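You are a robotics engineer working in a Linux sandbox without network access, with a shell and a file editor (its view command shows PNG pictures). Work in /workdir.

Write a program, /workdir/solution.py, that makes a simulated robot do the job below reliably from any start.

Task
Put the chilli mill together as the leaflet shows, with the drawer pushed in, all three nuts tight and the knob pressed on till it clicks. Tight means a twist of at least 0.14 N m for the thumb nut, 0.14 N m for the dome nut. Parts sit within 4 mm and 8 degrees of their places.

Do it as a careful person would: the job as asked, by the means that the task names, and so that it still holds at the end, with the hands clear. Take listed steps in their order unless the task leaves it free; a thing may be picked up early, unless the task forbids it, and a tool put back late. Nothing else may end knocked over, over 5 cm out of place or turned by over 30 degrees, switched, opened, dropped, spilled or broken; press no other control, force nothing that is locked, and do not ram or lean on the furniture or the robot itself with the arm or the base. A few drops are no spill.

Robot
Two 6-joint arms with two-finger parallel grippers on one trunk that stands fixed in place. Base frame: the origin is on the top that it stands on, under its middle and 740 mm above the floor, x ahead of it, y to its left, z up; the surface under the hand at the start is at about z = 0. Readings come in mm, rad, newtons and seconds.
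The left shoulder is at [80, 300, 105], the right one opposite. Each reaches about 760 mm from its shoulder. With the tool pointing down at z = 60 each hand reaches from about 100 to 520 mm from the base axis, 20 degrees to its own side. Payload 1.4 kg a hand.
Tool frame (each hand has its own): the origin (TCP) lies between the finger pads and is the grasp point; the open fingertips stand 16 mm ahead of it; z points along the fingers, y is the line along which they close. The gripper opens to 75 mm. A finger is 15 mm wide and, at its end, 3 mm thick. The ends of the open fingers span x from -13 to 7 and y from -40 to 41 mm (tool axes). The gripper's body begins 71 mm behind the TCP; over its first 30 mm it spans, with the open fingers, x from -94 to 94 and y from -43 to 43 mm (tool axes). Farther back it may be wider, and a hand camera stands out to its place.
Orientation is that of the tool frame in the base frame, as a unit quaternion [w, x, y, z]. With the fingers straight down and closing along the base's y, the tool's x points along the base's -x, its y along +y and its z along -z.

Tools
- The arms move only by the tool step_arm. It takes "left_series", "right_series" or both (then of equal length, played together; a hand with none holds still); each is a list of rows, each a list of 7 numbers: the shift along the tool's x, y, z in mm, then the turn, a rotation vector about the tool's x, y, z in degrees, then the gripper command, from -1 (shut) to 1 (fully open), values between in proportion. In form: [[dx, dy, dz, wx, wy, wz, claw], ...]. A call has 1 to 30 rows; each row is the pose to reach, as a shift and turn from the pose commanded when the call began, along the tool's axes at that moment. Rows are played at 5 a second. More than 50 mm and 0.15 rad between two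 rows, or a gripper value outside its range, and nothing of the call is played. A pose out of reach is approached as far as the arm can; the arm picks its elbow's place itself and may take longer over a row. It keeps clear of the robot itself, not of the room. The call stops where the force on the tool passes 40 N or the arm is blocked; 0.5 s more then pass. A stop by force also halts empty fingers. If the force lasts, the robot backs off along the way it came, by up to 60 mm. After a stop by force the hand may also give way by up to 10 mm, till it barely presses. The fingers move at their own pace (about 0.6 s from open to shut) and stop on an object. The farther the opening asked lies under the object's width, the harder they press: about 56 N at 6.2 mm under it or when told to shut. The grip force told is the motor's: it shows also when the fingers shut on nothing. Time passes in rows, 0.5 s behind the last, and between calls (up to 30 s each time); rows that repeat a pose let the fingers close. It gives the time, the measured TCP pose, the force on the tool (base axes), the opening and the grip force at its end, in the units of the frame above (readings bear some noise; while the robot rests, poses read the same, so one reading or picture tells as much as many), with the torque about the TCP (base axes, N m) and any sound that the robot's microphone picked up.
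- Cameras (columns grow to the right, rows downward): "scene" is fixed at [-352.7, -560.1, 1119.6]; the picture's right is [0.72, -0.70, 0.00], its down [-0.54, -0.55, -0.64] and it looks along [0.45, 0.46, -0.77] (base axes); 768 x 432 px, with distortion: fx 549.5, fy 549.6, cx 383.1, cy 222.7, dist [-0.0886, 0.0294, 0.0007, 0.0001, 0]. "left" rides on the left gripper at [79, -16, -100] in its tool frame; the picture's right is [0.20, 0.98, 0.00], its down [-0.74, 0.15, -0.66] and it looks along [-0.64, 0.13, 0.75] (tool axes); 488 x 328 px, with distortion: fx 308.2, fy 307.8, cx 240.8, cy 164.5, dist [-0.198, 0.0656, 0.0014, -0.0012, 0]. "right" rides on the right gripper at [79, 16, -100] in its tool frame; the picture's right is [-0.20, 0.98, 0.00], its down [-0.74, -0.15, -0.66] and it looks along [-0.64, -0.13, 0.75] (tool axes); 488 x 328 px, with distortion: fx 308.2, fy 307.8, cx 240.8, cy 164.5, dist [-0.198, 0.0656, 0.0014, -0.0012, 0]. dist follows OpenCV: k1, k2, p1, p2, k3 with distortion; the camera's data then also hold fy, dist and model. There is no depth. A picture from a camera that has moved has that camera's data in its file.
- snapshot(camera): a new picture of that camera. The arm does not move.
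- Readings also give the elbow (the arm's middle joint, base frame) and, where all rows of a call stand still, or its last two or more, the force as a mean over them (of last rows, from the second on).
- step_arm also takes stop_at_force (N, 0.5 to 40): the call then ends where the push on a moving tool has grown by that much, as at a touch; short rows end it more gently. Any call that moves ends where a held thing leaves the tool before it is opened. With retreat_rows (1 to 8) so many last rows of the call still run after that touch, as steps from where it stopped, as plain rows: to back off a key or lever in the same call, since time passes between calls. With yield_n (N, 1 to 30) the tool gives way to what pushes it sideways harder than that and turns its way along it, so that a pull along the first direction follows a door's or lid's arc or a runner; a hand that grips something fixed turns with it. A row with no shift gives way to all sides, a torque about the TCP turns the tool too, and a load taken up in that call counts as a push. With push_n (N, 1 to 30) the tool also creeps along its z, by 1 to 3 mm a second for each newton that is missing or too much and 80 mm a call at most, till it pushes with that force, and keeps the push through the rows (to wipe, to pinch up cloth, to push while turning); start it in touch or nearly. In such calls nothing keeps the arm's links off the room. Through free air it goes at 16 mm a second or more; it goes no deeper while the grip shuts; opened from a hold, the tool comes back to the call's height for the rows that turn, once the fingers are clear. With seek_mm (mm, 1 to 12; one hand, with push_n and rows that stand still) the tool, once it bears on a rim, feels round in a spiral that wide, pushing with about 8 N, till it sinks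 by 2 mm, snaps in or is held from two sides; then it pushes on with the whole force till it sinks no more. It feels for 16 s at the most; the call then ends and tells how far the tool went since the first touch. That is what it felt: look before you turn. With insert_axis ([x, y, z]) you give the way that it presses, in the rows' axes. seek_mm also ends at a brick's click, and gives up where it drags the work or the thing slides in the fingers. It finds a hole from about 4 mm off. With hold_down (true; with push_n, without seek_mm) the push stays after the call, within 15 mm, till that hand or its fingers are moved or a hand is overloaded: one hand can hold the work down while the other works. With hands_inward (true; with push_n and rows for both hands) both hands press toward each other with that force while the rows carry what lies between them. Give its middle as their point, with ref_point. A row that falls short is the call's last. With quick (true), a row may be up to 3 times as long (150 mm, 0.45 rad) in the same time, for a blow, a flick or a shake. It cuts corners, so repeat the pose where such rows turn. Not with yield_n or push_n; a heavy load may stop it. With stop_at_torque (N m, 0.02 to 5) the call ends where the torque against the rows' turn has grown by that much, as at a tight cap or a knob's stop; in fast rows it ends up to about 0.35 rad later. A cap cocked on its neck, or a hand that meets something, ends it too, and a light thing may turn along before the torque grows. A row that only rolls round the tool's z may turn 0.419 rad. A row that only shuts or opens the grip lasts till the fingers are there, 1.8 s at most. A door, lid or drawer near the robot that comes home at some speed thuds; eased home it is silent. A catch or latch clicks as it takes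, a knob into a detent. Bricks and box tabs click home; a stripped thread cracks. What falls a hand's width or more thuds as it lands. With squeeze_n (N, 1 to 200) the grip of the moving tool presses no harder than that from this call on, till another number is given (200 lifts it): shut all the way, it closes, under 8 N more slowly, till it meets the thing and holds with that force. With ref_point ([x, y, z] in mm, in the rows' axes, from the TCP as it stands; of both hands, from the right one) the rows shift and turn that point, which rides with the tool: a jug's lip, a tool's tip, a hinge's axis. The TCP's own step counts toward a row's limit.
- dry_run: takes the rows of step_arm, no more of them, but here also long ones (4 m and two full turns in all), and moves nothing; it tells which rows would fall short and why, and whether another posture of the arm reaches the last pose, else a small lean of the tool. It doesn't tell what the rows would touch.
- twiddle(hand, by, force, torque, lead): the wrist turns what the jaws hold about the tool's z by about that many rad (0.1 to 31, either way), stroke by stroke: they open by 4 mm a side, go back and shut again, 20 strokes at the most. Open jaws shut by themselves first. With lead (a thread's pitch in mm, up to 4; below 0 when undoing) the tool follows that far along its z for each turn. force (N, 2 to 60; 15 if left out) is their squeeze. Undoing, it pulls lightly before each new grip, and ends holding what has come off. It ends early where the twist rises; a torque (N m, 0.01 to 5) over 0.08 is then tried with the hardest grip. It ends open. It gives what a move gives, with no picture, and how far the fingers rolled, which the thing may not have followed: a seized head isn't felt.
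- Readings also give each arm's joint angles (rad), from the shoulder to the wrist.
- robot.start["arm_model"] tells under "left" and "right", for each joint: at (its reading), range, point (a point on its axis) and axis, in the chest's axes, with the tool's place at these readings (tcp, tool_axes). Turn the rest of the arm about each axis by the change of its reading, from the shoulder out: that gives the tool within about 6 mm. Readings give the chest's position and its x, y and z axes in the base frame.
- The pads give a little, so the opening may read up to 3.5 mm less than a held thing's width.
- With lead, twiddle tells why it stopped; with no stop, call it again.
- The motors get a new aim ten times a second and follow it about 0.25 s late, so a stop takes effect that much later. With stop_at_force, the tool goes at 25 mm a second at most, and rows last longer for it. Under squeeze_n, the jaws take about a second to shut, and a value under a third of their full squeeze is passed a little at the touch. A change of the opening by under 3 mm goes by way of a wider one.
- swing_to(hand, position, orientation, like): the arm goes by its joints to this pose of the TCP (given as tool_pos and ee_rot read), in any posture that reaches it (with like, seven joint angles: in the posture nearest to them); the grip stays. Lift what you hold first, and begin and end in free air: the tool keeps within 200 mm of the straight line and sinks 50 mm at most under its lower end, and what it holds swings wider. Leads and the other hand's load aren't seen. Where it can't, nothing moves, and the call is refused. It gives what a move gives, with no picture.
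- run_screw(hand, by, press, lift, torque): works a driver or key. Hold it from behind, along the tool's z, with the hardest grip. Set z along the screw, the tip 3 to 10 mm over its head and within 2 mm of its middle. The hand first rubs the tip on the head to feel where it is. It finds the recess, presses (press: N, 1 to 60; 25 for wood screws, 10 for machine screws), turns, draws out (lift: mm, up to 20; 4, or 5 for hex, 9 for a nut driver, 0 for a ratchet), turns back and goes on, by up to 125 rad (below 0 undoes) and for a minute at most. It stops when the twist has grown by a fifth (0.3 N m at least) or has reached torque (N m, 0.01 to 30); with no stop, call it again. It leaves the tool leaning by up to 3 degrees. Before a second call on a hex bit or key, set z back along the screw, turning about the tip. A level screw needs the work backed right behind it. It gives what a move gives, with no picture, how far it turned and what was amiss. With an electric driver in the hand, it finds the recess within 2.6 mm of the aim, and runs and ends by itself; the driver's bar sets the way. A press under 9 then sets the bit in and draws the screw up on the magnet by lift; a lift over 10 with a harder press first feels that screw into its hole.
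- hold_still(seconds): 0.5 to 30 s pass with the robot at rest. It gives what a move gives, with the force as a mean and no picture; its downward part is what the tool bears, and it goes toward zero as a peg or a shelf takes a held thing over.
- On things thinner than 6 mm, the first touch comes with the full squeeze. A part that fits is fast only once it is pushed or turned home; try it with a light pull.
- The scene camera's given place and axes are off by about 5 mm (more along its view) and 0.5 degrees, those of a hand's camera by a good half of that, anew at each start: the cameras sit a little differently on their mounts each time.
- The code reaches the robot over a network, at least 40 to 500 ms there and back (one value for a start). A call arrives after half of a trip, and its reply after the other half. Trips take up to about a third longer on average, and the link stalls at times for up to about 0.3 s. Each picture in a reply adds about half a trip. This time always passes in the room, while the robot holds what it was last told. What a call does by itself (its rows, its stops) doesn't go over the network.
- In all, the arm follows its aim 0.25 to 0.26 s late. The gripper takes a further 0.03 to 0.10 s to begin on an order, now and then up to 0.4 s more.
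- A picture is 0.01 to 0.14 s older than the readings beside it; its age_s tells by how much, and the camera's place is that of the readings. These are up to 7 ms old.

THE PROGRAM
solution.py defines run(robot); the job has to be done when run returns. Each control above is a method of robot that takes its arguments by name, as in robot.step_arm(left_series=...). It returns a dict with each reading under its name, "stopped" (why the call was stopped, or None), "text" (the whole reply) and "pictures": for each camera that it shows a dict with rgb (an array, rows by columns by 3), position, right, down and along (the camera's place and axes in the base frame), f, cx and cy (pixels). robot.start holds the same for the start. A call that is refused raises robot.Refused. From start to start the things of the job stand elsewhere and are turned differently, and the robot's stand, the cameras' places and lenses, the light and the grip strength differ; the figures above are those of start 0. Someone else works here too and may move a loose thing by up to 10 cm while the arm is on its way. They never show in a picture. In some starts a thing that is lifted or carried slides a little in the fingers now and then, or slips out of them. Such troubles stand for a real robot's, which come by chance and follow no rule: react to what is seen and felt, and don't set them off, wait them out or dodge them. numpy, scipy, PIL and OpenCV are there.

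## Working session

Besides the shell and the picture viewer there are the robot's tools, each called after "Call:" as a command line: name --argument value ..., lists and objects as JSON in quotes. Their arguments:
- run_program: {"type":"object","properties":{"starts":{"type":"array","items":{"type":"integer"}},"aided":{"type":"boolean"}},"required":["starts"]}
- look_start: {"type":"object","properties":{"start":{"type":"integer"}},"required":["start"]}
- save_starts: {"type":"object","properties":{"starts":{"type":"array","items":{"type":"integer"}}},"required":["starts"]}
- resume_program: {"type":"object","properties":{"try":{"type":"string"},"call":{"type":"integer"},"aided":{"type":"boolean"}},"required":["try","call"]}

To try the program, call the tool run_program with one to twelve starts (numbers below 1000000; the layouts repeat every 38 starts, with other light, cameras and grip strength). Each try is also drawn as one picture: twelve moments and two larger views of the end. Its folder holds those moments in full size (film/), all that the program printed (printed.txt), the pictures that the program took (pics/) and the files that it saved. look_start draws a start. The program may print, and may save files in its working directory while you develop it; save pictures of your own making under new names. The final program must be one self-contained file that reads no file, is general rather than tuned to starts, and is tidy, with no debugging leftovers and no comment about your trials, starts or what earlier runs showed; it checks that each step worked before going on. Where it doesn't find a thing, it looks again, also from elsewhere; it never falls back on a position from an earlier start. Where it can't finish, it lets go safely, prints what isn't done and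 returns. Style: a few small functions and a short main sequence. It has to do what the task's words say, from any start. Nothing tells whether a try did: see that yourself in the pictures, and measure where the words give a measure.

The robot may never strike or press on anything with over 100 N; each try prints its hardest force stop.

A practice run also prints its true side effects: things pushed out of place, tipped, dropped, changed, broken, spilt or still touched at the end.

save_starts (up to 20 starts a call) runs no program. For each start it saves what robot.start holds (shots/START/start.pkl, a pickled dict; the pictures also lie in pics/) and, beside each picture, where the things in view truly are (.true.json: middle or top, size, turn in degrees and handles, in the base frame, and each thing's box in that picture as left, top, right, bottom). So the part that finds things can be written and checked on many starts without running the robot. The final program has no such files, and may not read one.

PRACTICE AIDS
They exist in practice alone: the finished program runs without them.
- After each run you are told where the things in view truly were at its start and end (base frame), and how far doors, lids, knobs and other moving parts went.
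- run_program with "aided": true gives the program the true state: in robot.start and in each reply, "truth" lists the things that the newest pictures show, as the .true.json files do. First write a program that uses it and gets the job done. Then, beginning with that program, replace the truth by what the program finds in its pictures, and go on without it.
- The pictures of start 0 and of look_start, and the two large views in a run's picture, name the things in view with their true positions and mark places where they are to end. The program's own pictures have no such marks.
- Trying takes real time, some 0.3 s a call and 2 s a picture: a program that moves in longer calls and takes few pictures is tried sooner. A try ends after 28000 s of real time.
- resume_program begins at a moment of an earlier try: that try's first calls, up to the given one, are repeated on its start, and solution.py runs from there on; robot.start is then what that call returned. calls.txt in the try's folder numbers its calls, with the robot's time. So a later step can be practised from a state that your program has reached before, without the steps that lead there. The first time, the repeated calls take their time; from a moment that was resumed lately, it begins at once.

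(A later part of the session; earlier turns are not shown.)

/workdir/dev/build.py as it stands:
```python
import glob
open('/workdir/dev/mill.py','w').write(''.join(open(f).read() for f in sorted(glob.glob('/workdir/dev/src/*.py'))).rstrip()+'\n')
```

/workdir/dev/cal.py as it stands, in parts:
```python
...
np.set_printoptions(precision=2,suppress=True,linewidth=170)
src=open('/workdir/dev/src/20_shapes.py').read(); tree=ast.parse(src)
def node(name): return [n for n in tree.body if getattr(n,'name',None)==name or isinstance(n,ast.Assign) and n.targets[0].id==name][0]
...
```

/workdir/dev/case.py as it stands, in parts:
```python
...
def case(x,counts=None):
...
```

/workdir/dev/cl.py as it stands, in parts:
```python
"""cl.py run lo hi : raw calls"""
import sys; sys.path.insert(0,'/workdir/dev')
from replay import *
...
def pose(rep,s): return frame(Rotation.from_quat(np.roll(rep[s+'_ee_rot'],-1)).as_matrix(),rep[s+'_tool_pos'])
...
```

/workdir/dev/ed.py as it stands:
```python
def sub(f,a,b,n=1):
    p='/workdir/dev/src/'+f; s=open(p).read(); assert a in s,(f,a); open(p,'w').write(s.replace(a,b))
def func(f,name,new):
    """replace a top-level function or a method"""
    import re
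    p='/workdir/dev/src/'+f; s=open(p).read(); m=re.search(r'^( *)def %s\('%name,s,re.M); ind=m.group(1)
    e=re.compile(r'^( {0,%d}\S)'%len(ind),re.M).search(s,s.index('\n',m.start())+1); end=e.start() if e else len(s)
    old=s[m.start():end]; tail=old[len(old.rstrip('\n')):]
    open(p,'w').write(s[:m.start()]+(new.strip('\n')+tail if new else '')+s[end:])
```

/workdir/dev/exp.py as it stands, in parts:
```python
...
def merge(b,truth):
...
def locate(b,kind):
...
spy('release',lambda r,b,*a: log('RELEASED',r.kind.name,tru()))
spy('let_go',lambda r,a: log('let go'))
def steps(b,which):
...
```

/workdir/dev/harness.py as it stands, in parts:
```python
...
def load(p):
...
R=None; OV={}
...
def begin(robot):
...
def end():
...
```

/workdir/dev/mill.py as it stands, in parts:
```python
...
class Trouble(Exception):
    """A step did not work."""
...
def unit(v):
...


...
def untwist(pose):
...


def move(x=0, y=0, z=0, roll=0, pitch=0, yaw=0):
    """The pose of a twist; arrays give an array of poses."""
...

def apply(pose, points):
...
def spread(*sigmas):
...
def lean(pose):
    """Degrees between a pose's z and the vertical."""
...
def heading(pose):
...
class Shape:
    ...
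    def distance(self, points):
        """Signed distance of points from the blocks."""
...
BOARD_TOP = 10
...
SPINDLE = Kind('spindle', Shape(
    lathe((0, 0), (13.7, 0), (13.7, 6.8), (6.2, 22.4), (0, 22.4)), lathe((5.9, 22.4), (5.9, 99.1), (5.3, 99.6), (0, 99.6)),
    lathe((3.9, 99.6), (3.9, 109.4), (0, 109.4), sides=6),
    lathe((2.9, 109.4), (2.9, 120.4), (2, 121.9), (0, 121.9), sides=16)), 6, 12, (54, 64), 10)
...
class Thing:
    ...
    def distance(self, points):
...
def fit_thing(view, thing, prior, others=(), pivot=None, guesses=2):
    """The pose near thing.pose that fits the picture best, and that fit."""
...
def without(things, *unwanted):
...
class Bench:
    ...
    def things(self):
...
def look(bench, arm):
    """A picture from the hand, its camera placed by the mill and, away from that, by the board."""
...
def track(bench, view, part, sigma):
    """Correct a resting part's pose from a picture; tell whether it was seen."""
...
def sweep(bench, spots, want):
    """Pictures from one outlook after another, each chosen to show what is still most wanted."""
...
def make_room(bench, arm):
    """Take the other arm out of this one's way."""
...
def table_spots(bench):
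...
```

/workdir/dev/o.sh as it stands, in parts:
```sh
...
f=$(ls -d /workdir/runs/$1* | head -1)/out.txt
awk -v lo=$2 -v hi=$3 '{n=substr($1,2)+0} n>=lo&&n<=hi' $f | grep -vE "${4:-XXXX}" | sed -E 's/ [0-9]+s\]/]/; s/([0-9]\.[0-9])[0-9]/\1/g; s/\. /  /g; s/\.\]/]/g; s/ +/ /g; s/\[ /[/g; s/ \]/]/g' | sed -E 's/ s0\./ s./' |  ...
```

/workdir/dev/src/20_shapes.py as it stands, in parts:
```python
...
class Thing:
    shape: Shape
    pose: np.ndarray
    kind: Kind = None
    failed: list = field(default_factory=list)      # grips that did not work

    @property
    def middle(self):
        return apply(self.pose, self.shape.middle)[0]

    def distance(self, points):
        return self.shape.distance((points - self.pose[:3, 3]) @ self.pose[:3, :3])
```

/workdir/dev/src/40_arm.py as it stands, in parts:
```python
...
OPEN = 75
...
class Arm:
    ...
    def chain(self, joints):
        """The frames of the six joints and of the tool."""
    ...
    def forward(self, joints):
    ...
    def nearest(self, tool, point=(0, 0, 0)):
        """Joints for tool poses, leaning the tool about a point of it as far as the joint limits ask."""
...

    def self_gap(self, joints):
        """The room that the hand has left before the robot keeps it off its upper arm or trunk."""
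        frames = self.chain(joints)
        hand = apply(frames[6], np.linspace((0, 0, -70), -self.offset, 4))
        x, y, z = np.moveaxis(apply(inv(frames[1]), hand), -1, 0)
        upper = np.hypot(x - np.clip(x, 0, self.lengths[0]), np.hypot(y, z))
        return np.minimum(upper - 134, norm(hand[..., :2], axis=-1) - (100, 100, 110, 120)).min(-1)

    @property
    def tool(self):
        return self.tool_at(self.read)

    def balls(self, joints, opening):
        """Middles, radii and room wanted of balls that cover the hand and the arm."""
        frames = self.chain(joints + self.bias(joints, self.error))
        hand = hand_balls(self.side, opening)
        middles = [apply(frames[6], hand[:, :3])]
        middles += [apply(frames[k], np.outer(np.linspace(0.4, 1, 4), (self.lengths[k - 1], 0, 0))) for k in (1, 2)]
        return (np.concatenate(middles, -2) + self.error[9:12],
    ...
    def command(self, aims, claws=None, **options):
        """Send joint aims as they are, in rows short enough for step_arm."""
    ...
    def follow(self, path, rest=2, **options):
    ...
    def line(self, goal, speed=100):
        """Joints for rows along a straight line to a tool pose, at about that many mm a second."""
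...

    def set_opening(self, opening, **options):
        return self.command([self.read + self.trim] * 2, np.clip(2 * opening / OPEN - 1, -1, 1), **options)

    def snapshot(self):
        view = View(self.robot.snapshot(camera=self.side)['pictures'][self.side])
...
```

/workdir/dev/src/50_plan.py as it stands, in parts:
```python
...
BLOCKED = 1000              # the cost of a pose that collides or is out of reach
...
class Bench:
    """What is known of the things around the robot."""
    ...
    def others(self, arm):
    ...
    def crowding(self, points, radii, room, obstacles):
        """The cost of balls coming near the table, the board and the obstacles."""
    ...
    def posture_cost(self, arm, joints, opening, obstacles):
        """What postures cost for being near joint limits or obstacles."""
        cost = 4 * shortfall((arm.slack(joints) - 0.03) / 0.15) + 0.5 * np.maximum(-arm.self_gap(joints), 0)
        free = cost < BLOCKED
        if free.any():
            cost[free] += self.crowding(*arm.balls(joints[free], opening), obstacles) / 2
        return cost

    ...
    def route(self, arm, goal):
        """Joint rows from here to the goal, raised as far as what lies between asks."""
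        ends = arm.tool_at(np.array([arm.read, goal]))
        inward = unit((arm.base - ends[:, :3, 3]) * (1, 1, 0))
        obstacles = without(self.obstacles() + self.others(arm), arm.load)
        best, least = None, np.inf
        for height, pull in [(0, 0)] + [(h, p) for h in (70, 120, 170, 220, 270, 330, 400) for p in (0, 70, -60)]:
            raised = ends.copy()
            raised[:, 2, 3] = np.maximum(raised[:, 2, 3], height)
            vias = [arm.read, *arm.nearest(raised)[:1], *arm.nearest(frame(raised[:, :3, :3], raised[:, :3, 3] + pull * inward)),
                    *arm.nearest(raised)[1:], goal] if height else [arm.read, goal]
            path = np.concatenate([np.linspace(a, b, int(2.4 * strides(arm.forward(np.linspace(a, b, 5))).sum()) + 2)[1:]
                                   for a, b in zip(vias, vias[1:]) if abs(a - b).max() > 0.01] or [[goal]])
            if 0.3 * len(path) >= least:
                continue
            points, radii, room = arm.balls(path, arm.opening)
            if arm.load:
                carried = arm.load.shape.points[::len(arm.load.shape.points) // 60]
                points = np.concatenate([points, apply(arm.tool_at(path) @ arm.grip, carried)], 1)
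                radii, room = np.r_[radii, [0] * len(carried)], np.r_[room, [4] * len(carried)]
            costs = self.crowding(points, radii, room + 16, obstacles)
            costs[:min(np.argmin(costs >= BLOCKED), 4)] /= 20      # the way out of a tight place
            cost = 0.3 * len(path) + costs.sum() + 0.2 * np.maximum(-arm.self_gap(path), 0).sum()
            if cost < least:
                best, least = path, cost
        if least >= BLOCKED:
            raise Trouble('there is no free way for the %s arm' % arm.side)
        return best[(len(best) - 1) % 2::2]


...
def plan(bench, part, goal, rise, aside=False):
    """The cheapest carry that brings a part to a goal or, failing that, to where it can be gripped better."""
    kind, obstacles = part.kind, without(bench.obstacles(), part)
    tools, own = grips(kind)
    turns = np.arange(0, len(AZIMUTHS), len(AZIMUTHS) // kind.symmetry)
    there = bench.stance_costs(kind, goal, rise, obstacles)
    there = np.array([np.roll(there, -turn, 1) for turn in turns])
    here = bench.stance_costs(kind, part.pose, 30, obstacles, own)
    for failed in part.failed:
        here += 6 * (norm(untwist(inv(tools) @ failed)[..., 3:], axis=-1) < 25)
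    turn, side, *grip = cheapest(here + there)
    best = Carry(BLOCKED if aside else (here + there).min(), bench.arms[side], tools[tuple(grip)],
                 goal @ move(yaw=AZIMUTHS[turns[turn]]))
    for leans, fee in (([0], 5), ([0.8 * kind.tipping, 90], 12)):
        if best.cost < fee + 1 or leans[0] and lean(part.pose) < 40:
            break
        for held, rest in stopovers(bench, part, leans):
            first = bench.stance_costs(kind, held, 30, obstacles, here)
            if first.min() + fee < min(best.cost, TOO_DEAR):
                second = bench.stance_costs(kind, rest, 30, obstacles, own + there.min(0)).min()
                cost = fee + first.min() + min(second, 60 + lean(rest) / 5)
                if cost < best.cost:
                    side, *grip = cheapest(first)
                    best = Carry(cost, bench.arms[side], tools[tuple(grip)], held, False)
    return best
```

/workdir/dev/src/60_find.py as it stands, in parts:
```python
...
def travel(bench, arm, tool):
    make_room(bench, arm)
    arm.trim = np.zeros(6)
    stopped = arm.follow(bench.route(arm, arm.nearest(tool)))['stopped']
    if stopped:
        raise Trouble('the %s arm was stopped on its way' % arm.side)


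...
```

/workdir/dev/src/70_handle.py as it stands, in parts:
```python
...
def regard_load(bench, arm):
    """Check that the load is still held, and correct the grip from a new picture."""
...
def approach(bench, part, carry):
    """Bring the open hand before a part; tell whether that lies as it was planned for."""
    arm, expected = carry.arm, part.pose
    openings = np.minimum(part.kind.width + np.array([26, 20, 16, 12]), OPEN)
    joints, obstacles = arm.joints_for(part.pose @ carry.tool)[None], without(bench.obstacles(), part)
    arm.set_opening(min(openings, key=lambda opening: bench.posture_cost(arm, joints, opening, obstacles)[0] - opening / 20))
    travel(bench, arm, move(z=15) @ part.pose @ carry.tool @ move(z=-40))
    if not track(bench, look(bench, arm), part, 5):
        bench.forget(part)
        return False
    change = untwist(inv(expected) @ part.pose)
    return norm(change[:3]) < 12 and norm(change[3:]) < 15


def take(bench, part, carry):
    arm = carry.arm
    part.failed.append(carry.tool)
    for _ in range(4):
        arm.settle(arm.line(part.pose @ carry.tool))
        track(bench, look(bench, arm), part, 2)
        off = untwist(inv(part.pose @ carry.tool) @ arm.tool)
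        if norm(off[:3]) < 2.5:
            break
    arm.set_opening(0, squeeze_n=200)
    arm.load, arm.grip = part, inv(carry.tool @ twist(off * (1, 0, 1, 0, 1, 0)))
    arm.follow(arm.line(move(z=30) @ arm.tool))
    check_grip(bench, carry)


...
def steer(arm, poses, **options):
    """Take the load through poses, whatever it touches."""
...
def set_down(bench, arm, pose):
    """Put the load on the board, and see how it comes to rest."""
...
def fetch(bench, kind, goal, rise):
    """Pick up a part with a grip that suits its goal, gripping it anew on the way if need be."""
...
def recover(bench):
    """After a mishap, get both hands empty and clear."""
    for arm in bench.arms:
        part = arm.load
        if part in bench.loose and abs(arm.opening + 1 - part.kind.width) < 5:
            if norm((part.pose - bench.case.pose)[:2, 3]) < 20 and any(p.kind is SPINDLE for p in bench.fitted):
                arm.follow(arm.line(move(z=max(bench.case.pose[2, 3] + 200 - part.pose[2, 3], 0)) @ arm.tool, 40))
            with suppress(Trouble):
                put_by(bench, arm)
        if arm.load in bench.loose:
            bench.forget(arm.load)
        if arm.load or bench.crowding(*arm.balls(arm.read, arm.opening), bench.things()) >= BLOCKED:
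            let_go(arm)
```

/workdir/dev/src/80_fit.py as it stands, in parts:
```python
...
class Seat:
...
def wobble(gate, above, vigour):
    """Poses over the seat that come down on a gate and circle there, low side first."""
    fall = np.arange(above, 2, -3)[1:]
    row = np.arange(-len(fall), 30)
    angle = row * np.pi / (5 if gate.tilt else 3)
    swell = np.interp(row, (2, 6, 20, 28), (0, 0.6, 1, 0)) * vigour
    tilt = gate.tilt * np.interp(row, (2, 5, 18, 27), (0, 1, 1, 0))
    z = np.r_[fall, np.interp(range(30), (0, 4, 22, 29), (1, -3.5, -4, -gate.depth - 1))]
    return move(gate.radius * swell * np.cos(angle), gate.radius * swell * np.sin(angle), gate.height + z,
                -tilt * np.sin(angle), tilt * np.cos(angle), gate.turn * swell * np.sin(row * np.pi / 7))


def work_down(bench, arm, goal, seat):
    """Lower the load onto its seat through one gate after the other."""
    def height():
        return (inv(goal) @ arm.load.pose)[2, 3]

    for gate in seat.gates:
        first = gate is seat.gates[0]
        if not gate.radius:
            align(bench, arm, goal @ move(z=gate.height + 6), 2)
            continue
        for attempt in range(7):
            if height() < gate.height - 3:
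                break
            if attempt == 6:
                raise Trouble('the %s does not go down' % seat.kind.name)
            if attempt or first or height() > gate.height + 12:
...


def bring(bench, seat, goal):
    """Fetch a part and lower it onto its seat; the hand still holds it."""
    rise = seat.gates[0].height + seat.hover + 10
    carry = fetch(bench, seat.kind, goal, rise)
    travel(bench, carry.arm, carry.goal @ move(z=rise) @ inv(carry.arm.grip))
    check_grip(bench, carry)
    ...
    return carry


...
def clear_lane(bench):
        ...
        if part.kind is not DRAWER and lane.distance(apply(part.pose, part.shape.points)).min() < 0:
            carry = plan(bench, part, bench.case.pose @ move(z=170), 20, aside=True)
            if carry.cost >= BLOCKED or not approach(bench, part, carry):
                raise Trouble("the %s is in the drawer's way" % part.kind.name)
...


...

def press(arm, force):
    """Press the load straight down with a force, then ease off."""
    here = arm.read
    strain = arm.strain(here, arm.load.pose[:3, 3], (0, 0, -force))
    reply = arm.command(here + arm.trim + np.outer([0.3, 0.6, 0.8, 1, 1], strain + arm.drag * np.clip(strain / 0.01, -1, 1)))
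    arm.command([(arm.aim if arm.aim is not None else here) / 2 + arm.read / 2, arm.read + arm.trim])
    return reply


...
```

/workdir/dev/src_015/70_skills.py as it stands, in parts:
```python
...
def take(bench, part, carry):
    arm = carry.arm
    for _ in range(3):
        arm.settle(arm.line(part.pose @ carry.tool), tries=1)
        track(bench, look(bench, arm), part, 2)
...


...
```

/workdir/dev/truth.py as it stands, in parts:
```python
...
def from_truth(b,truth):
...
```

```bash
cd /workdir/dev; cat > /tmp/e.py <<'E'
import sys; sys.path.insert(0,'/workdir/dev')
from ed import *
import re
p='/workdir/dev/src/40_arm.py'; s=open(p).read()
s=re.sub(r"SHAKE = .*\n","""# How far a joint sags, and how far friction keeps it behind its aim: in rad, without and per unit of leverage.
SAG = np.array([(0, -3.3, -22, -4.5, 0, 0), (0, 7.9, 22.4, 26.3, 0, 0)]) / 1000
DRAG = np.array([(5, 1.2, 5.6, 7.5, 17, 14), (0, 16.2, 12, 50, 0, 0)]) / 1000
""",s)
s=re.sub(r"        self.drag = .*\n        self.aim, self.trim = None, np.zeros\(6\)\n","        self.aim, self.trim = None, np.zeros((2, 6))            # the trim corrects SAG and DRAG\n",s)
open(p,'w').write(s)
func('40_arm.py','bias','''
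    def leverage(self, joints):
        """A measure of the weight that each joint bears."""
        reach = self.lengths * np.cos(np.cumsum(joints[..., 1:4], -1)) * (1, 1, 2)
        leverage = np.zeros(joints.shape)
        leverage[..., 1:4] = np.cumsum(reach[..., ::-1], -1)[..., ::-1] / 300
        return leverage

    def bias(self, read, error):
        """True joint angles less their readings."""
        return error[..., :6] + error[..., 12:] + error[..., [6, 6, 7, 8, 6, 6]] * self.leverage(read)
''')
func('40_arm.py','ahead','''
    def lead(self, joints, way):
        """How far the aims must lie beyond joints that move a way, from -1 to 1."""
        leverage = self.leverage(joints)
        return way * (DRAG[0] + DRAG[1] * abs(leverage) + self.trim[1]) - SAG[0] - SAG[1] * leverage + self.trim[0]

    def ways(self, path):
        return np.clip(np.diff(path, axis=0, prepend=self.read[None]) / 0.0015, -1, 1)

    def ahead(self, path):
        """The aims that take the joints along a path in spite of friction, sag and the wrist's lag."""
        lag = np.diff(path, axis=0, append=path[-1:]) * (0, 0, 0, 0.45, 0.45, 0.45)
        return path + self.lead(path, self.ways(path)) + lag
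''')
func('40_arm.py','settle','''
    def settle(self, path, within=1.0):
        """Follow a path through free air, then creep up on its end, learning the trim."""
        trim = self.trim
        for _ in range(5):
            way = self.ways(path)[-1]
            self.follow(path, rest=1)
            path, miss = path[-1:], np.clip(path[-1] - self.read, -0.012, 0.012) * (abs(way) == 1)
            self.trim = np.clip(0.97 * self.trim + 0.35 * np.array([miss, miss * way]), -0.012, 0.012)
            off = norm((self.forward(path[0]) - self.forward(self.read))[:3, 3])
            if off < within:
                return
        if off > 5:
            self.trim = trim
            raise Trouble('the %s arm does not get to its place' % self.side)
''')
func('40_arm.py','set_opening','''
    def set_opening(self, opening, **options):
        return self.command([self.read + self.lead(self.read, 0)] * 2, np.clip(2 * opening / OPEN - 1, -1, 1), **options)
''')
sub('60_find.py',"    arm.trim = np.zeros(6)\n","")
func('80_fit.py','press','''
def press(arm, force):
    """Press the load straight down with a force, then ease off."""
    here = arm.read
    strain = arm.strain(here, arm.load.pose[:3, 3], (0, 0, -force))
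    shares = np.array([0.3, 0.6, 0.8, 1, 1, 1, 0.5, 0])[:, None]
    return arm.command(here + shares * strain + arm.lead(here, shares * np.clip(strain / 0.01, -1, 1)))
''')
func('70_handle.py','let_go','''
def let_go(bench, arm):
    """Open the hand and draw it back along the line that leaves the most room."""
    arm.load = None
    arm.set_opening(arm.opening + 15)
    tool, obstacles = arm.tool, bench.obstacles() + bench.others(arm)
    back, up = -tool[:3, 2], np.array([0, 0, 1])
    level = unit((back - 0.3 * tool[:3, 0]) * (1, 1, 0))

    def cost(path):
        points, radii, room = arm.balls(path, arm.opening)
        on_the_way = np.minimum(bench.crowding(points, radii, room, obstacles), 30).mean()
        return on_the_way + 0.1 * min(bench.crowding(points[-1], radii, room + 16, obstacles), 300) + len(path) / 10

    paths = [arm.line(move(*length * unit(way)) @ tool, 70) for length in (40, 70)
             for way in (back + 0.15 * up, back + up, up, back + level, level + 0.3 * up)]
    arm.follow(min(paths, key=cost), rest=1)
''')
for f in ('70_handle.py','80_fit.py'):
    p='/workdir/dev/src/'+f; s=open(p).read(); s=re.sub(r"let_go\((arm|carry.arm|holder)\)",r"let_go(bench, \1)",s); open(p,'w').write(s)
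sub('70_handle.py',"""                arm.follow(arm.line(move(z=max(bench.case.pose[2, 3] + 200 - part.pose[2, 3], 0)) @ arm.tool, 40))
""","""                steer(arm, move(z=np.arange(0, bench.case.pose[2, 3] + 220 - part.pose[2, 3], 6)) @ part.pose)
""")
sub('70_handle.py',"if norm((part.pose - bench.case.pose)[:2, 3]) < 20 and any(p.kind is SPINDLE for p in bench.fitted):","if bench.case.distance(part.pose[:3, 3] * (1, 1, 0) + (0, 0, 50)) < 0 and part.pose[2, 3] < 220:")
sub('50_plan.py',"cost = 0.3 * len(path) + costs.sum() + 0.2","cost = 0.3 * len(path) + 3 * costs.sum() + 0.2")
sub('50_plan.py',"if least >= BLOCKED:","if least >= 3 * BLOCKED:")
sub('80_fit.py',"(1, -3.5, -4, -gate.depth - 1))","(1, -3.5, -4, -gate.depth - 3))")
sub('80_fit.py',"if height() < gate.height - 3:","if height() < gate.height - 2.5:")
sub('80_fit.py',"""    rise = seat.gates[0].height + seat.hover + 10
    carry = fetch(bench, seat.kind, goal, rise)
    travel(bench, carry.arm, carry.goal @ move(z=rise) @""","""    rise = seat.gates[0].height + seat.hover + 6
    carry = fetch(bench, seat.kind, goal, rise)
    travel(bench, carry.arm, carry.goal @ move(z=rise + 14) @""")
sub('70_handle.py',"""    for _ in range(4):
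        arm.settle(arm.line(pose @ inv(arm.grip), 70))
        regard_load(bench, arm)
        miss = norm((arm.load.pose - pose)[:3, 3] * (1, 1, 0.4))
        if miss < within:
            return
    if miss > within + 2:""","""    for _ in range(4):
        arm.settle(arm.line(pose @ inv(arm.grip), 60), 0.8 * within)
        regard_load(bench, arm)
        miss = norm((arm.load.pose - pose)[:3, 3] * (1, 1, 0.4))
        if miss < within + 0.4:
            return
    if miss > within + 2.5:""")
sub('70_handle.py',"""    for _ in range(4):
        arm.settle(arm.line(part.pose @ carry.tool))""","""    for _ in range(3):
        arm.settle(arm.line(part.pose @ carry.tool, 70), 1.5)""")
sub('70_handle.py',"if norm(off[:3]) < 2.5:","if norm(off[:3]) < 2.2:")
E
python /tmp/e.py; python build.py; sed -i "s/spy('let_go',lambda r,a: log('let go'))/spy('let_go',lambda r,b,a: log('let go',a.tool[:3,3]))/" exp.py; sed -i "s/_settle(s,path,\*a,\*\*k); log(.*/n=R.n; _settle(s,path,*a,**k); log('     settle',R.n-n,'miss',(s.forward(s.read)-s.forward(path[-1]))[:3,3],'slack %.2f'%s.slack(s.read).min())/" harness.py
OPENBLAS_NUM_THREADS=1 python cl.py 016_10:50:56 016_3:116:122 016_33:30:37 | sed 's/  */ /g' | cut -d'F' -f1,2 | sed -E 's/off.*F/F/'; grep -h -A1 'left the tool' ../runs/016_start3/calls.txt | cut -c1-200; python z.py 016_10:53 016_3:119 016_33:35
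```

```text
016_10
50 r 13 at [180.3 211.4 41.6] F [ 0.4 -0.1 -0.2] w 62.1 slack 0.92 
52 r 13 at [179.2 207.7 35.6] F [-0.1 0.8 0. ] w 62.1 slack 0.94 
54 r 2 at [178.7 207.9 35.8] F [ 0.4 1. -0.6] w 35.5 slack 0.94 
55 r 4 at [178.9 207. 64.9] F [ 0.4 -0.6 -1.8] w 0.0 slack 0.87 
56 r 2 at [179.4 206.6 64.2] F [-0.5 1.3 1.1] w 15.0 slack 0.87 
016_3
116 r 13 at [ 408.7 -183.2 53.3] F [1.3 1.7 0.5] w 75.0 slack 0.98 
118 r 13 at [ 408.8 -184. 53.8] F [ 0.3 1. -0.1] w 75.0 slack 0.98 
120 r 2 at [ 408.8 -184. 53.7] F [-0.6 0.5 0. ] w 57.7 slack 0.98 
121 r 4 at [ 408. -184.2 87.2] F [ 0.5 0. -0.3] w 0.0 slack 0.86 stopped in row 4 (right hand): the held 
122 r 0 at [ 408. -184. 87.1] F [-0.5 -0.2 0.3] w 0.0 slack 0.86 
016_33
31 l 13 at [392.9 66.4 69.5] F [ 0.4 0.4 -0.2] w 37.8 slack 0.62 
33 l 2 at [393.1 66.5 69.5] F [-0.3 0.1 0.4] w 11.2 slack 0.62 
34 l 4 at [392. 68.4 94. ] F [ 0.2 0.7 -2.9] w 11.2 slack 0.50 
36 l 10 at [334.8 -42.6 163.3] F [ 3.7 -1.6 1.3] w 0.0 slack 0.17 stopped in row 9 (left hand): the held t
37 l 0 at [338. -40. 163.2] F [ 0.2 -1. 0.3] w 0.0 slack 0.17 
```

View /tmp/a.png

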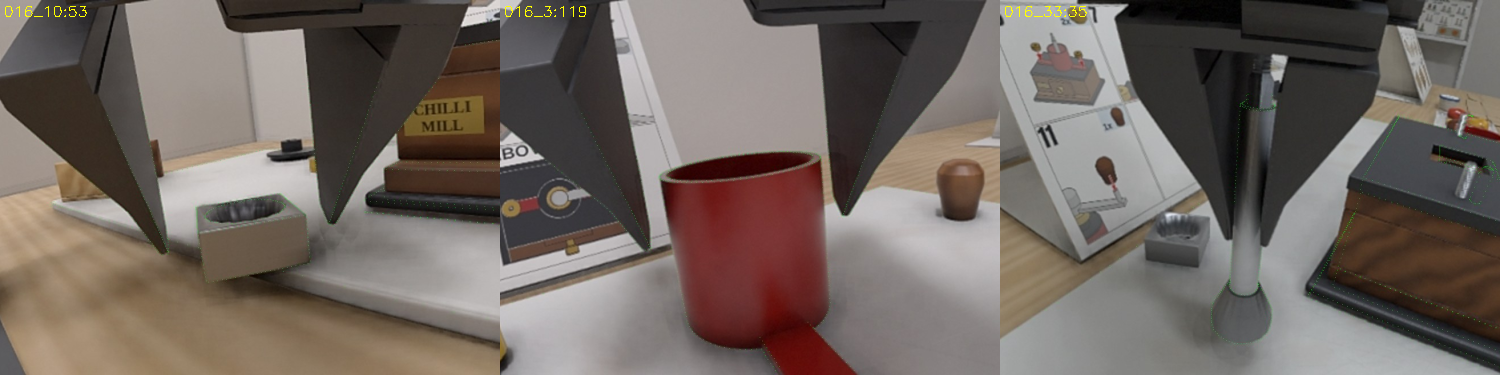

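```bash
cd /workdir/dev; cat > /tmp/e.py <<'E'
import sys; sys.path.insert(0,'/workdir/dev')
from ed import *
func('40_arm.py','self_gap','''
    def self_gap(self, joints):
        """About the room that the hand has before the robot keeps it off its upper arm, trunk or other shoulder."""
        frames = self.chain(joints)
        hand = apply(frames[6], np.linspace((0, 0, -70), -self.offset, 4))
        x, y, z = np.moveaxis(apply(inv(frames[1]), hand), -1, 0)
        upper = np.hypot(x - np.clip(x, 0, self.lengths[0]), np.hypot(y, z)) - 134
        trunk = norm(hand[..., :2], axis=-1) - (100, 100, 110, 120)
        shoulder = norm((hand - self.base * (1, -1, 1))[..., :2], axis=-1) - 134
        return np.minimum.reduce([upper, trunk, shoulder]).min(-1)

    def allows(self, tool):
        """Ask the robot whether it lets the tool come down to a pose."""
        above, there = self.nearest(np.array([move(z=120) @ tool, tool]))
        path = np.r_[np.linspace(self.read, above, 5)[1:], np.linspace(above, there, 5)[1:]]
        rows = untwist(inv(self.forward(self.read if self.aim is None else self.aim)) @ self.forward(path))
        return 'last pose' not in self.robot.dry_run(**{self.side + '_series': np.c_[rows, np.zeros(8)].tolist()})['text']
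''')
sub('50_plan.py',"""    for failed in part.failed:
        here += 6 * (norm(untwist(inv(tools) @ failed)[..., 3:], axis=-1) < 25)
""","""    for carry, penalty, angle in part.failed:
        here[bench.arms.index(carry.arm)] += penalty * (norm(untwist(inv(tools) @ carry.tool)[..., 3:], axis=-1) < angle)
""")
sub('20_shapes.py',"# grips that did not work","# (carry, penalty, degrees it extends to) that did not work")
sub('70_handle.py',"part.failed.append(carry.tool)","part.failed.append((carry, 6, 25))")
sub('70_handle.py',"""    let_go(bench, arm)
    if not track(bench, look(bench, arm), part, 4):""","""    let_go(bench, arm)
    part.failed.clear()
    if not track(bench, look(bench, arm), part, 4):""")
func('70_handle.py','fetch','''
def choose(bench, parts, goal, rise, aside=False):
    """The part and the carry that cost the least, among those that the robot allows."""
    for _ in range(30):
        part, carry = min(((part, plan(bench, part, goal, rise, aside)) for part in parts), key=lambda o: o[1].cost)
        if carry.cost >= BLOCKED:
            break
        make_room(bench, carry.arm)
        if carry.arm.allows(part.pose @ carry.tool):
            return part, carry
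        part.failed.append((carry, BLOCKED, 9))
    raise Trouble('no grip on the %s leads to its place' % parts[0].kind.name)


def fetch(bench, kind, goal, rise):
    """Pick up a part with a grip that suits its goal, gripping it anew on the way if need be."""
    for _ in range(7):
        part, carry = choose(bench, locate(bench, kind), goal, rise)
        if approach(bench, part, carry):
            take(bench, part, carry)
            if carry.final:
                return carry
            set_down(bench, carry.arm, carry.goal)
    raise Trouble('the %s cannot be picked up' % kind.name)
''')
sub('80_fit.py',"""            carry = plan(bench, part, bench.case.pose @ move(z=170), 20, aside=True)
            if carry.cost >= BLOCKED or not approach""","""            _, carry = choose(bench, [part], bench.case.pose @ move(z=170), 20, aside=True)
            if not approach""")
E
python /tmp/e.py; python build.py; grep -E 'approach|fit spacer|plan' ../runs/016_start4/out.txt | sed -n '/spacer/p' | head -12 | sed -E 's/([0-9]\.[0-9])[0-9]/\1/g; s/ +/ /g'; cat > ../solution.py <<'E'
import os; os.environ['OPENBLAS_NUM_THREADS']='1'
import sys; sys.path.insert(0,'/workdir/dev')
from exp import *
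def run(robot):
    b=Bench(H.begin(robot)); from_truth(b,robot.start['truth']); mill.locate=locate
    try:
        spots=table_spots(b)
        for k,(a,v,w) in enumerate(sweep(b,spots,np.ones(len(spots)))):
            merge(b,H.R.last['truth'])
            if k==5: break
        steps(b,[1,2,3,6,7,8,9,10])
    finally: H.end()
E
```

```text
[128 244s] plan ['spacer ring'] -> right 0.6 tilt 38 az 60
[132 256s] fit spacer ring s32 l296 [-6.0 10.4 5.7 -0.3 0.0 0.0] at [121.9 237.4 5.7 ] lean 0.3 yaw 146.0
[132 256s] approach ['spacer ring'] -> False
[134 263s] plan ['spacer ring'] -> right 0.6 tilt 38 az 60
[137 272s] fit spacer ring s32 l296 [-4.2 9.7 5.9 -0.2 0.1 -0.7] at [123.7 236.7 5.9] lean 0.3 yaw 145.3
[137 272s] approach ['spacer ring'] -> False
[139 279s] plan ['spacer ring'] -> right 0.6 tilt 38 az 60
[142 287s] fit spacer ring s31 l297 [-4.8 10.0 5.8 -0.3 0.1 -0.7] at [123.0 236.9 5.8] lean 0.4 yaw 145.2
[142 287s] approach ['spacer ring'] -> False
[144 295s] plan ['spacer ring'] -> right 0.6 tilt 38 az 60
[147 303s] fit spacer ring s32 l297 [-5.7 10.1 5.6 -0.3 0.1 -0.6] at [122.2 237.1 5.6] lean 0.4 yaw 145.4
[147 303s] approach ['spacer ring'] -> False
```

```bash
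cd /workdir/dev; cat > /tmp/e.py <<'E'
import sys; sys.path.insert(0,'/workdir/dev')
from ed import *
func('60_find.py','track','''
def track(bench, view, part, sigma):
    """Correct a resting part's pose from a picture; tell whether it was seen."""
    guess, tilt, best = part.pose, 3, 0.3
    level = min((0, BOARD_TOP), key=lambda z: abs(z - guess[2, 3]))
    if lean(guess) < 3 and abs(level - guess[2, 3]) < 5:
        guess, tilt = move(*guess[:2, 3], level + 0.5 * (guess[2, 3] - level), yaw=heading(guess)), 0.7
    for play, handicap in ((sigma, 0), (3 * sigma, 0.08)):
        prior = spread(play, play, max(2, play / 2), tilt, tilt, min(1.5 * play, 12))
        pose, fit = fit_thing(view, Thing(part.shape, guess, part.kind), prior, without(bench.things(), part), guesses=int(2 + play / 4))
        if fit.support - handicap > best:
            best, part.pose = fit.support - handicap, pose
        if best > 0.45:
            break
    return best > 0.3
''')
E
python /tmp/e.py; python build.py; python -c "import exp"
```

```text
(no output)
```

Call:
run_program --starts '[4,19,26,14,21]' --aided true

```text
start 4: the program ran to its end; ended at 245 s after 159 calls; force stops 0; side effects: none; picture: runs/018_start4/film.png
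truly, at the start (base frame, mm): mill drawer middle [210.0, 434.0, 31.0], turned 62.0 degrees; burr spindle middle [395.0, 255.0, 71.0], turned -90.0 degrees; burr ring middle [125.0, 119.0, 9.0], turned 165.0 degrees; mill hopper middle [415.0, -95.0, 39.0], turned -56.0 degrees; hopper lid middle [450.0, 184.0, 21.0], turned -116.0 degrees; spacer ring middle [128.0, 227.0, 6.0], turned 56.0 degrees; mill crank middle [137.0, -180.0, 13.0], turned 114.0 degrees; thumb nut middle [269.0, -40.0, 18.0], turned 104.0 degrees; thumb nut middle [195.0, 94.0, 18.0], turned -23.0 degrees; dome nut middle [125.0, -10.0, 10.0], turned -137.0 degrees; crank knob middle [209.0, -214.0, 28.0], turned -61.0 degrees; brown drumette middle [270.0, -338.0, 18.0], turned -176.0 degrees; mill case middle [310.0, 110.0, 59.0], turned -90.0 degrees; oblong dish middle [270.0, -400.0, 6.0], turned 180.0 degrees; white prep board middle [335.0, 110.0, 5.0], turned -90.0 degrees; red drumette middle [270.0, -462.0, 18.0], turned 176.0 degrees
truly, at the end (base frame, mm): mill drawer middle [210.0, 434.0, 31.0], turned 62.0 degrees; burr spindle middle [315.0, 110.0, 137.0], turned -94.0 degrees; mill hopper middle [315.0, 110.0, 119.0], turned -90.0 degrees; hopper lid middle [315.0, 110.0, 153.0], turned -87.0 degrees; spacer ring middle [128.0, 227.0, 6.0], turned 56.0 degrees; mill crank middle [137.0, -180.0, 13.0], turned 114.0 degrees; thumb nut middle [269.0, -40.0, 18.0], turned 104.0 degrees; thumb nut middle [195.0, 94.0, 18.0], turned -23.0 degrees; dome nut middle [125.0, -10.0, 10.0], turned -137.0 degrees; crank knob middle [209.0, -214.0, 28.0], turned -61.0 degrees; yellow drumette middle [270.0, -399.0, 19.0], turned -2.0 degrees; brown drumette middle [270.0, -338.0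, 18.0], turned -176.0 degrees; oblong dish middle [270.0, -400.0, 6.0], turned 180.0 degrees; red drumette middle [270.0, -462.0, 18.0], turned 176.0 degrees; mill case middle [310.0, 110.0, 59.0], turned -90.0 degrees; dip tub middle [310.0, -600.0, 17.0], turned -90.0 degrees
7 there is no free way for the right arm
7 there is no free way for the right arm
7 there is no free way for the right arm
calls 159 sim 245 real 413 cpu 43

start 19: the program ran to its end; ended at 879 s after 546 calls; force stops 0; side effects: none; picture: runs/018_start19/film.png
truly, at the start (base frame, mm): mill drawer middle [257.0, 358.0, 31.0], turned -178.0 degrees; burr spindle middle [395.0, 155.0, 71.0], turned -90.0 degrees; burr ring middle [195.0, 115.0, 19.0], turned 38.0 degrees; mill hopper middle [420.0, -253.0, 39.0], turned -65.0 degrees; hopper lid middle [302.0, 171.0, 21.0], turned 92.0 degrees; spacer ring middle [463.0, 93.0, 16.0], turned 173.0 degrees; mill crank middle [300.0, -224.0, 23.0], turned -126.0 degrees; thumb nut middle [374.0, -119.0, 18.0], turned -158.0 degrees; thumb nut middle [479.0, -104.0, 18.0], turned 135.0 degrees; dome nut middle [163.0, -188.0, 10.0], turned 162.0 degrees; crank knob middle [240.0, -310.0, 28.0], turned 22.0 degrees; yellow drumette middle [270.0, -499.0, 19.0], turned -2.0 degrees; oblong dish middle [270.0, -500.0, 6.0], turned 180.0 degrees; mill case middle [310.0, 10.0, 59.0], turned -90.0 degrees; white prep board middle [335.0, 10.0, 5.0], turned -90.0 degrees; red drumette middle [270.0, -562.0, 18.0], turned 176.0 degrees
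truly, at the end (base frame, mm): mill drawer middle [257.0, 359.0, 31.0], turned -178.0 degrees; mill hopper middle [315.0, 11.0, 119.0], turned -90.0 degrees; hopper lid middle [316.0, 10.0, 153.0], turned 0.0 degrees; spacer ring middle [316.0, 10.0, 169.0], turned 130.0 degrees; mill crank middle [315.0, -28.0, 188.0], turned -91.0 degrees; thumb nut middle [374.0, -119.0, 18.0], turned -158.0 degrees; thumb nut middle [479.0, -104.0, 18.0], turned 135.0 degrees; dome nut middle [316.0, 10.0, 197.0], turned -76.0 degrees; crank knob middle [286.0, -173.0, 28.0], turned 17.0 degrees; mill case middle [310.0, 10.0, 59.0], turned -90.0 degrees; white prep board middle [335.0, 10.0, 5.0], turned -90.0 degrees; brown drumette middle [270.0, -438.0, 18.0], turned -176.0 degrees; yellow drumette middle [270.0, -499.0, 19.0], turned -2.0 degrees; oblong dish middle [270.0, -500.0, 6.0], turned 180.0 degrees; red drumette middle [270.0, -562.0, 18.0], turned 176.0 degrees; leaflet middle [615.0, 10.0, 133.0], turned -90.0 degrees
8 the crank is not seen on its seat
10 the right arm does not get to its place
10 the right arm does not get to its place
10 the knob does not click
calls 546 sim 879 real 2001 cpu 90

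start 26: the program ran to its end; ended at 1134 s after 698 calls; force stops 0; side effects: none; picture: runs/018_start26/film.png
truly, at the start (base frame, mm): mill drawer middle [280.0, 261.0, 31.0], turned 159.0 degrees; burr spindle middle [395.0, 55.0, 71.0], turned -90.0 degrees; burr ring middle [137.0, 64.0, 9.0], turned -57.0 degrees; mill hopper middle [372.0, -313.0, 39.0], turned -144.0 degrees; hopper lid middle [246.0, 146.0, 21.0], turned -96.0 degrees; spacer ring middle [480.0, -19.0, 16.0], turned 15.0 degrees; mill crank middle [439.0, -133.0, 23.0], turned -75.0 degrees; thumb nut middle [149.0, -24.0, 8.0], turned -26.0 degrees; thumb nut middle [158.0, -432.0, 8.0], turned -32.0 degrees; dome nut middle [322.0, -456.0, 20.0], turned -167.0 degrees; crank knob middle [185.0, -92.0, 28.0], turned -54.0 degrees; mill case middle [310.0, -90.0, 59.0], turned -90.0 degrees; white prep board middle [335.0, -90.0, 5.0], turned -90.0 degrees; leaflet middle [615.0, -90.0, 133.0], turned -90.0 degrees; brown drumette middle [270.0, -538.0, 18.0], turned -176.0 degrees; yellow drumette middle [270.0, -599.0, 19.0], turned -2.0 degrees
truly, at the end (base frame, mm): mill drawer middle [281.0, 261.0, 31.0], turned 159.0 degrees; mill hopper middle [316.0, -91.0, 119.0], turned -90.0 degrees; hopper lid middle [316.0, -91.0, 153.0], turned -83.0 degrees; spacer ring middle [315.0, -92.0, 169.0], turned 75.0 degrees; mill crank middle [306.0, -129.0, 187.0], turned -105.0 degrees; thumb nut middle [149.0, -24.0, 8.0], turned -26.0 degrees; thumb nut middle [158.0, -432.0, 8.0], turned -32.0 degrees; dome nut middle [315.0, -93.0, 197.0], turned 89.0 degrees; crank knob middle [298.0, -273.0, 28.0], turned -81.0 degrees; mill case middle [311.0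, -90.0, 59.0], turned -90.0 degrees; white prep board middle [335.0, -90.0, 5.0], turned -90.0 degrees; brown drumette middle [270.0, -538.0, 18.0], turned -176.0 degrees; yellow drumette middle [270.0, -599.0, 19.0], turned -2.0 degrees; oblong dish middle [270.0, -600.0, 6.0], turned 180.0 degrees; leaflet middle [615.0, -90.0, 133.0], turned -90.0 degrees; red drumette middle [270.0, -662.0, 18.0], turned 176.0 degrees
2 the burr ring does not go down
2 the burr ring does not go down
10 the right arm does not get to its place
10 the right arm does not get to its place
10 the knob does not click
calls 698 sim 1134 real 2757 cpu 96

start 14: the program ran to its end; ended at 796 s after 420 calls; force stops 0; side effects: none; picture: runs/018_start14/film.png
truly, at the start (base frame, mm): mill drawer middle [274.0, 470.0, 31.0], turned -119.0 degrees; burr spindle middle [395.0, 255.0, 71.0], turned -90.0 degrees; burr ring middle [236.0, 343.0, 19.0], turned 48.0 degrees; mill hopper middle [437.0, -25.0, 39.0], turned -79.0 degrees; hopper lid middle [317.0, 278.0, 21.0], turned 165.0 degrees; spacer ring middle [105.0, 123.0, 6.0], turned 180.0 degrees; mill crank middle [126.0, -110.0, 13.0], turned 56.0 degrees; thumb nut middle [473.0, -141.0, 18.0], turned 86.0 degrees; thumb nut middle [129.0, 202.0, 8.0], turned 134.0 degrees; dome nut middle [151.0, -29.0, 10.0], turned 160.0 degrees; crank knob middle [253.0, -205.0, 28.0], turned 25.0 degrees; mill case middle [310.0, 110.0, 59.0], turned -90.0 degrees; oblong dish middle [270.0, -400.0, 6.0], turned 180.0 degrees; white prep board middle [335.0, 110.0, 5.0], turned -90.0 degrees; red drumette middle [270.0, -462.0, 18.0], turned 176.0 degrees; leaflet middle [617.0, 86.0, 133.0], turned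 -89.0 degrees
truly, at the end (base frame, mm): mill drawer middle [274.0, 470.0, 31.0], turned -119.0 degrees; mill hopper middle [315.0, 109.0, 119.0], turned -90.0 degrees; hopper lid middle [316.0, 108.0, 153.0], turned 60.0 degrees; spacer ring middle [316.0, 108.0, 169.0], turned -70.0 degrees; mill crank middle [317.0, 70.0, 188.0], turned -89.0 degrees; thumb nut middle [473.0, -141.0, 18.0], turned 86.0 degrees; thumb nut middle [129.0, 202.0, 8.0], turned 134.0 degrees; dome nut middle [316.0, 108.0, 197.0], turned -89.0 degrees; crank knob middle [235.0, -212.0, 28.0], turned 25.0 degrees; brown drumette middle [270.0, -338.0, 18.0], turned -176.0 degrees; yellow drumette middle [270.0, -399.0, 19.0], turned -2.0 degrees; oblong dish middle [270.0, -400.0, 6.0], turned 180.0 degrees; red drumette middle [270.0, -462.0, 18.0], turned 176.0 degrees; mill case middle [310.0, 110.0, 59.0], turned -90.0 degrees; white prep board middle [335.0, 110.0, 5.0], turned -90.0 degrees
8 the crank is not in the fingers
9 the dome nut is not in the fingers
10 the right arm does not get to its place
10 the right arm does not get to its place
10 the right arm does not get to its place
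calls 420 sim 796 real 1757 cpu 94

start 21: the program ran to its end; ended at 368 s after 205 calls; force stops 0; side effects: none; picture: runs/018_start21/film.png
truly, at the start (base frame, mm): mill drawer middle [316.0, 459.0, 31.0], turned 135.0 degrees; burr spindle middle [395.0, 255.0, 71.0], turned -90.0 degrees; burr ring middle [181.0, 192.0, 19.0], turned 43.0 degrees; mill hopper middle [413.0, -202.0, 39.0], turned 104.0 degrees; hopper lid middle [343.0, 322.0, 21.0], turned -11.0 degrees; mill crank middle [149.0, 61.0, 13.0], turned 71.0 degrees; thumb nut middle [121.0, -32.0, 8.0], turned -122.0 degrees; thumb nut middle [280.0, -176.0, 18.0], turned -84.0 degrees; dome nut middle [208.0, 43.0, 20.0], turned -75.0 degrees; crank knob middle [217.0, -175.0, 28.0], turned 21.0 degrees; brown drumette middle [270.0, -338.0, 18.0], turned -176.0 degrees; mill case middle [310.0, 110.0, 59.0], turned -90.0 degrees; yellow drumette middle [270.0, -399.0, 19.0], turned -2.0 degrees; oblong dish middle [270.0, -400.0, 6.0], turned 180.0 degrees; white prep board middle [335.0, 110.0, 5.0], turned -90.0 degrees; dip tub middle [310.0, -600.0, 17.0], turned -90.0 degrees
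truly, at the end (base frame, mm): mill drawer middle [316.0, 459.0, 31.0], turned 135.0 degrees; burr spindle middle [315.0, 110.0, 137.0], turned -92.0 degrees; mill hopper middle [315.0, 110.0, 119.0], turned 90.0 degrees; hopper lid middle [316.0, 111.0, 153.0], turned -89.0 degrees; spacer ring middle [316.0, 110.0, 169.0], turned 39.0 degrees; mill crank middle [149.0, 61.0, 13.0], turned 71.0 degrees; thumb nut middle [121.0, -32.0, 8.0], turned -122.0 degrees; thumb nut middle [280.0, -176.0, 18.0], turned -84.0 degrees; dome nut middle [208.0, 43.0, 20.0], turned -75.0 degrees; crank knob middle [217.0, -175.0, 28.0], turned 21.0 degrees; mill case middle [310.0, 110.0, 59.0], turned -90.0 degrees; white prep board middle [335.0, 110.0, 5.0], turned -90.0 degrees; yellow drumette middle [270.0, -399.0, 19.0], turned -2.0 degrees; brown drumette middle [270.0, -338.0, 18.0], turned -176.0 degrees; oblong dish middle [270.0, -400.0, 6.0], turned 180.0 degrees; red drumette middle [270.0, -462.0, 18.0], turned 176.0 degrees
2 there is no free way for the right arm
8 the left arm does not get to its place
8 no grip on the crank leads to its place
8 no grip on the crank leads to its place
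calls 205 sim 368 real 622 cpu 45
```

```bash
cd /workdir/dev; cat > g.sh <<'E'
#!/bin/bash
# g.sh RUN lo hi keep-pattern
f=$(ls -d /workdir/runs/${1/_/_start} | head -1)/out.txt
awk -v lo=$2 -v hi=$3 '{n=substr($1,2)+0} n>=lo&&n<=hi' $f | grep -E "${4:-.}" | sed -E 's/ [0-9]+s\]/]/; s/([0-9]\.[0-9])[0-9]/\1/g; s/\. /  /g; s/\.\]/]/g; s/ +/ /g; s/\[ /[/g; s/ \]/]/g' | cut -c1-${5:-170}
E
chmod +x g.sh; for r in 19 26 14; do grep -E 'STEP|TROUBLE' ../runs/018_start$r/out.txt | tr '\n' ' ' | cut -c1-900; echo; done; ./g.sh 018_19 0 999 'HEIGHT|STOP|best_stroke|press|text' 130 | head -70
```

```text
[18 33s] STEP 1 spindle [44 74s] STEP 2 burr ring [102 154s] STEP 3 hopper [145 210s] STEP 6 lid [190 279s] STEP 7 spacer ring [218 324s] STEP 8 crank [258 386s] TROUBLE the crank is not seen on its seat [301 446s] STEP 9 dome nut [452 737s] STEP 10 knob [463 758s] TROUBLE the right arm does not get to its place [473 776s] TROUBLE the right arm does not get to its place [529 858s] TROUBLE the knob does not click 

[17 39s] STEP 1 spindle [61 104s] STEP 2 burr ring [160 247s] TROUBLE the burr ring does not go down [284 412s] TROUBLE the burr ring does not go down [337 481s] STEP 3 hopper [371 529s] STEP 6 lid [410 591s] STEP 7 spacer ring [448 649s] STEP 8 crank [478 695s] STEP 9 dome nut [612 1005s] STEP 10 knob [622 1025s] TROUBLE the right arm does not get to its place [637 1043s] TROUBLE the right arm does not get to its place [682 1110s] TROUBLE the knob does not click 

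[18 43s] STEP 1 spindle [44 97s] STEP 2 burr ring [79 148s] STEP 3 hopper [128 214s] STEP 6 lid [162 278s] STEP 7 spacer ring [188 326s] STEP 8 crank [203 354s] TROUBLE the crank is not in the fingers [258 452s] STEP 9 dome nut [267 467s] TROUBLE the dome nut is not in the fingers [390 742s] STEP 10 knob [400 760s] TROUBLE the right arm does not get to its place [410 778s] TROUBLE the right arm does not get to its place [420 796s] TROUBLE the right arm does not get to its place 

[20] text: every row is in reach
[46] text: every row is in reach
[103] text: every row is in reach
[147] text: every row is in reach
[191] text: every row is in reach
[220] text: every row is in reach
[261] text: every row is in reach
[302] text: every row is in reach
[306] text: left hand out of reach, approached as far as the arm can: row 4 (row 4: the arm would meet the robot's body; short by 
[309] text: left hand out of reach, approached as far as the arm can: row 1 (row 1: the arm would meet the robot's body; short by 
[368] best_stroke left 7 tilt 38
[379] HEIGHT 7.2 crank[317 -29 185] y-88 t5 nut[316 9 203] y-79 t0
[382] HEIGHT 6.7 crank[316 -29 185] y-88 t5 nut[315 9 202] y101 t0
[385] HEIGHT 6.2 crank[316 -29 186] y-89 t5 nut[316 10 202] y-80 t0
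[388] HEIGHT 5.6 crank[316 -29 186] y-89 t5 nut[316 10 201] y101 t0
[391] HEIGHT 3.6 crank[317 -29 186] y-89 t5 nut[317 9 201] y-80 t1
[394] HEIGHT 4.6 crank[316 -29 186] y-89 t5 nut[316 10 200] y95 t0
[397] HEIGHT 4.4 crank[317 -29 186] y-89 t4 nut[317 9 200] y-79 t1
[400] HEIGHT 3.8 crank[317 -29 186] y-89 t4 nut[317 9 199] y99 t1
[403] HEIGHT 3.2 crank[317 -29 186] y-89 t4 nut[317 9 199] y-83 t1
[406] HEIGHT 2.5 crank[316 -29 186] y-89 t4 nut[316 10 198] y97 t1
[408] HEIGHT 2.3 crank[316 -29 186] y-90 t4 nut[316 10 198] y9 t0
[410] HEIGHT 2.1 crank[316 -29 186] y-90 t4 nut[316 9 198] y-80 t1
[412] HEIGHT 1.7 crank[315 -29 186] y-89 t4 nut[315 9 198] y-164 t1
[414] HEIGHT 1.5 crank[315 -29 186] y-89 t3 nut[315 9 198] y109 t1
[416] HEIGHT 1.3 crank[315 -30 187] y-89 t2 nut[315 8 197] y18 t1
[418] HEIGHT 1.3 crank[316 -30 187] y-89 t2 nut[315 8 197] y-28 t1
[420] HEIGHT 1.3 crank[316 -30 187] y-89 t2 nut[315 8 197] y-67 t1
[422] HEIGHT 1.3 crank[316 -30 187] y-90 t1 nut[315 8 197] y-74 t1
[424] HEIGHT 1.3 crank[316 -29 187] y-90 t1 nut[315 8 197] y-75 t1
[426] HEIGHT 0.9 crank[316 -29 187] y-90 t1 nut[316 9 197] y-75 t1
[429] HEIGHT 1.4 crank[316 -29 187] y-90 t1 nut[316 9 197] y-75 t1
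[435] STOP step_arm stopped in row 3 (left hand): the torque grew by the amount asked; the commanded pose is now the measured one
[435] text: stopped in row 3 (left hand): the torque grew by the amount asked; the commanded pose is now the measured one
[439] HEIGHT 1.4 crank[315 -29 187] y-91 t1 nut[316 9 197] y-75 t1
[445] STOP step_arm stopped in row 3 (left hand): the torque grew by the amount asked; the commanded pose is now the measured one
[445] text: stopped in row 3 (left hand): the torque grew by the amount asked; the commanded pose is now the measured one
[449] HEIGHT 1.1 crank[316 -28 188] y-92 t1 nut[317 9 197] y-76 t1
[454] text: every row is in reach
[464] text: every row is in reach
[475] text: every row is in reach
[518] text: heard: snap
[518] press 5 [0.3, 0.8, -2.2]
[520] press 10 [-1.0, 1.6, 0.3]
[522] press 15 [-0.6, 1.8, 2.6]
[524] press 20 [-2.8, 3.8, -4.3]
[526] press 25 [-0.7, 2.7, -0.8]
[528] press 30 [-1.5, 3.6, -0.4]
[530] text: heard: pop
```

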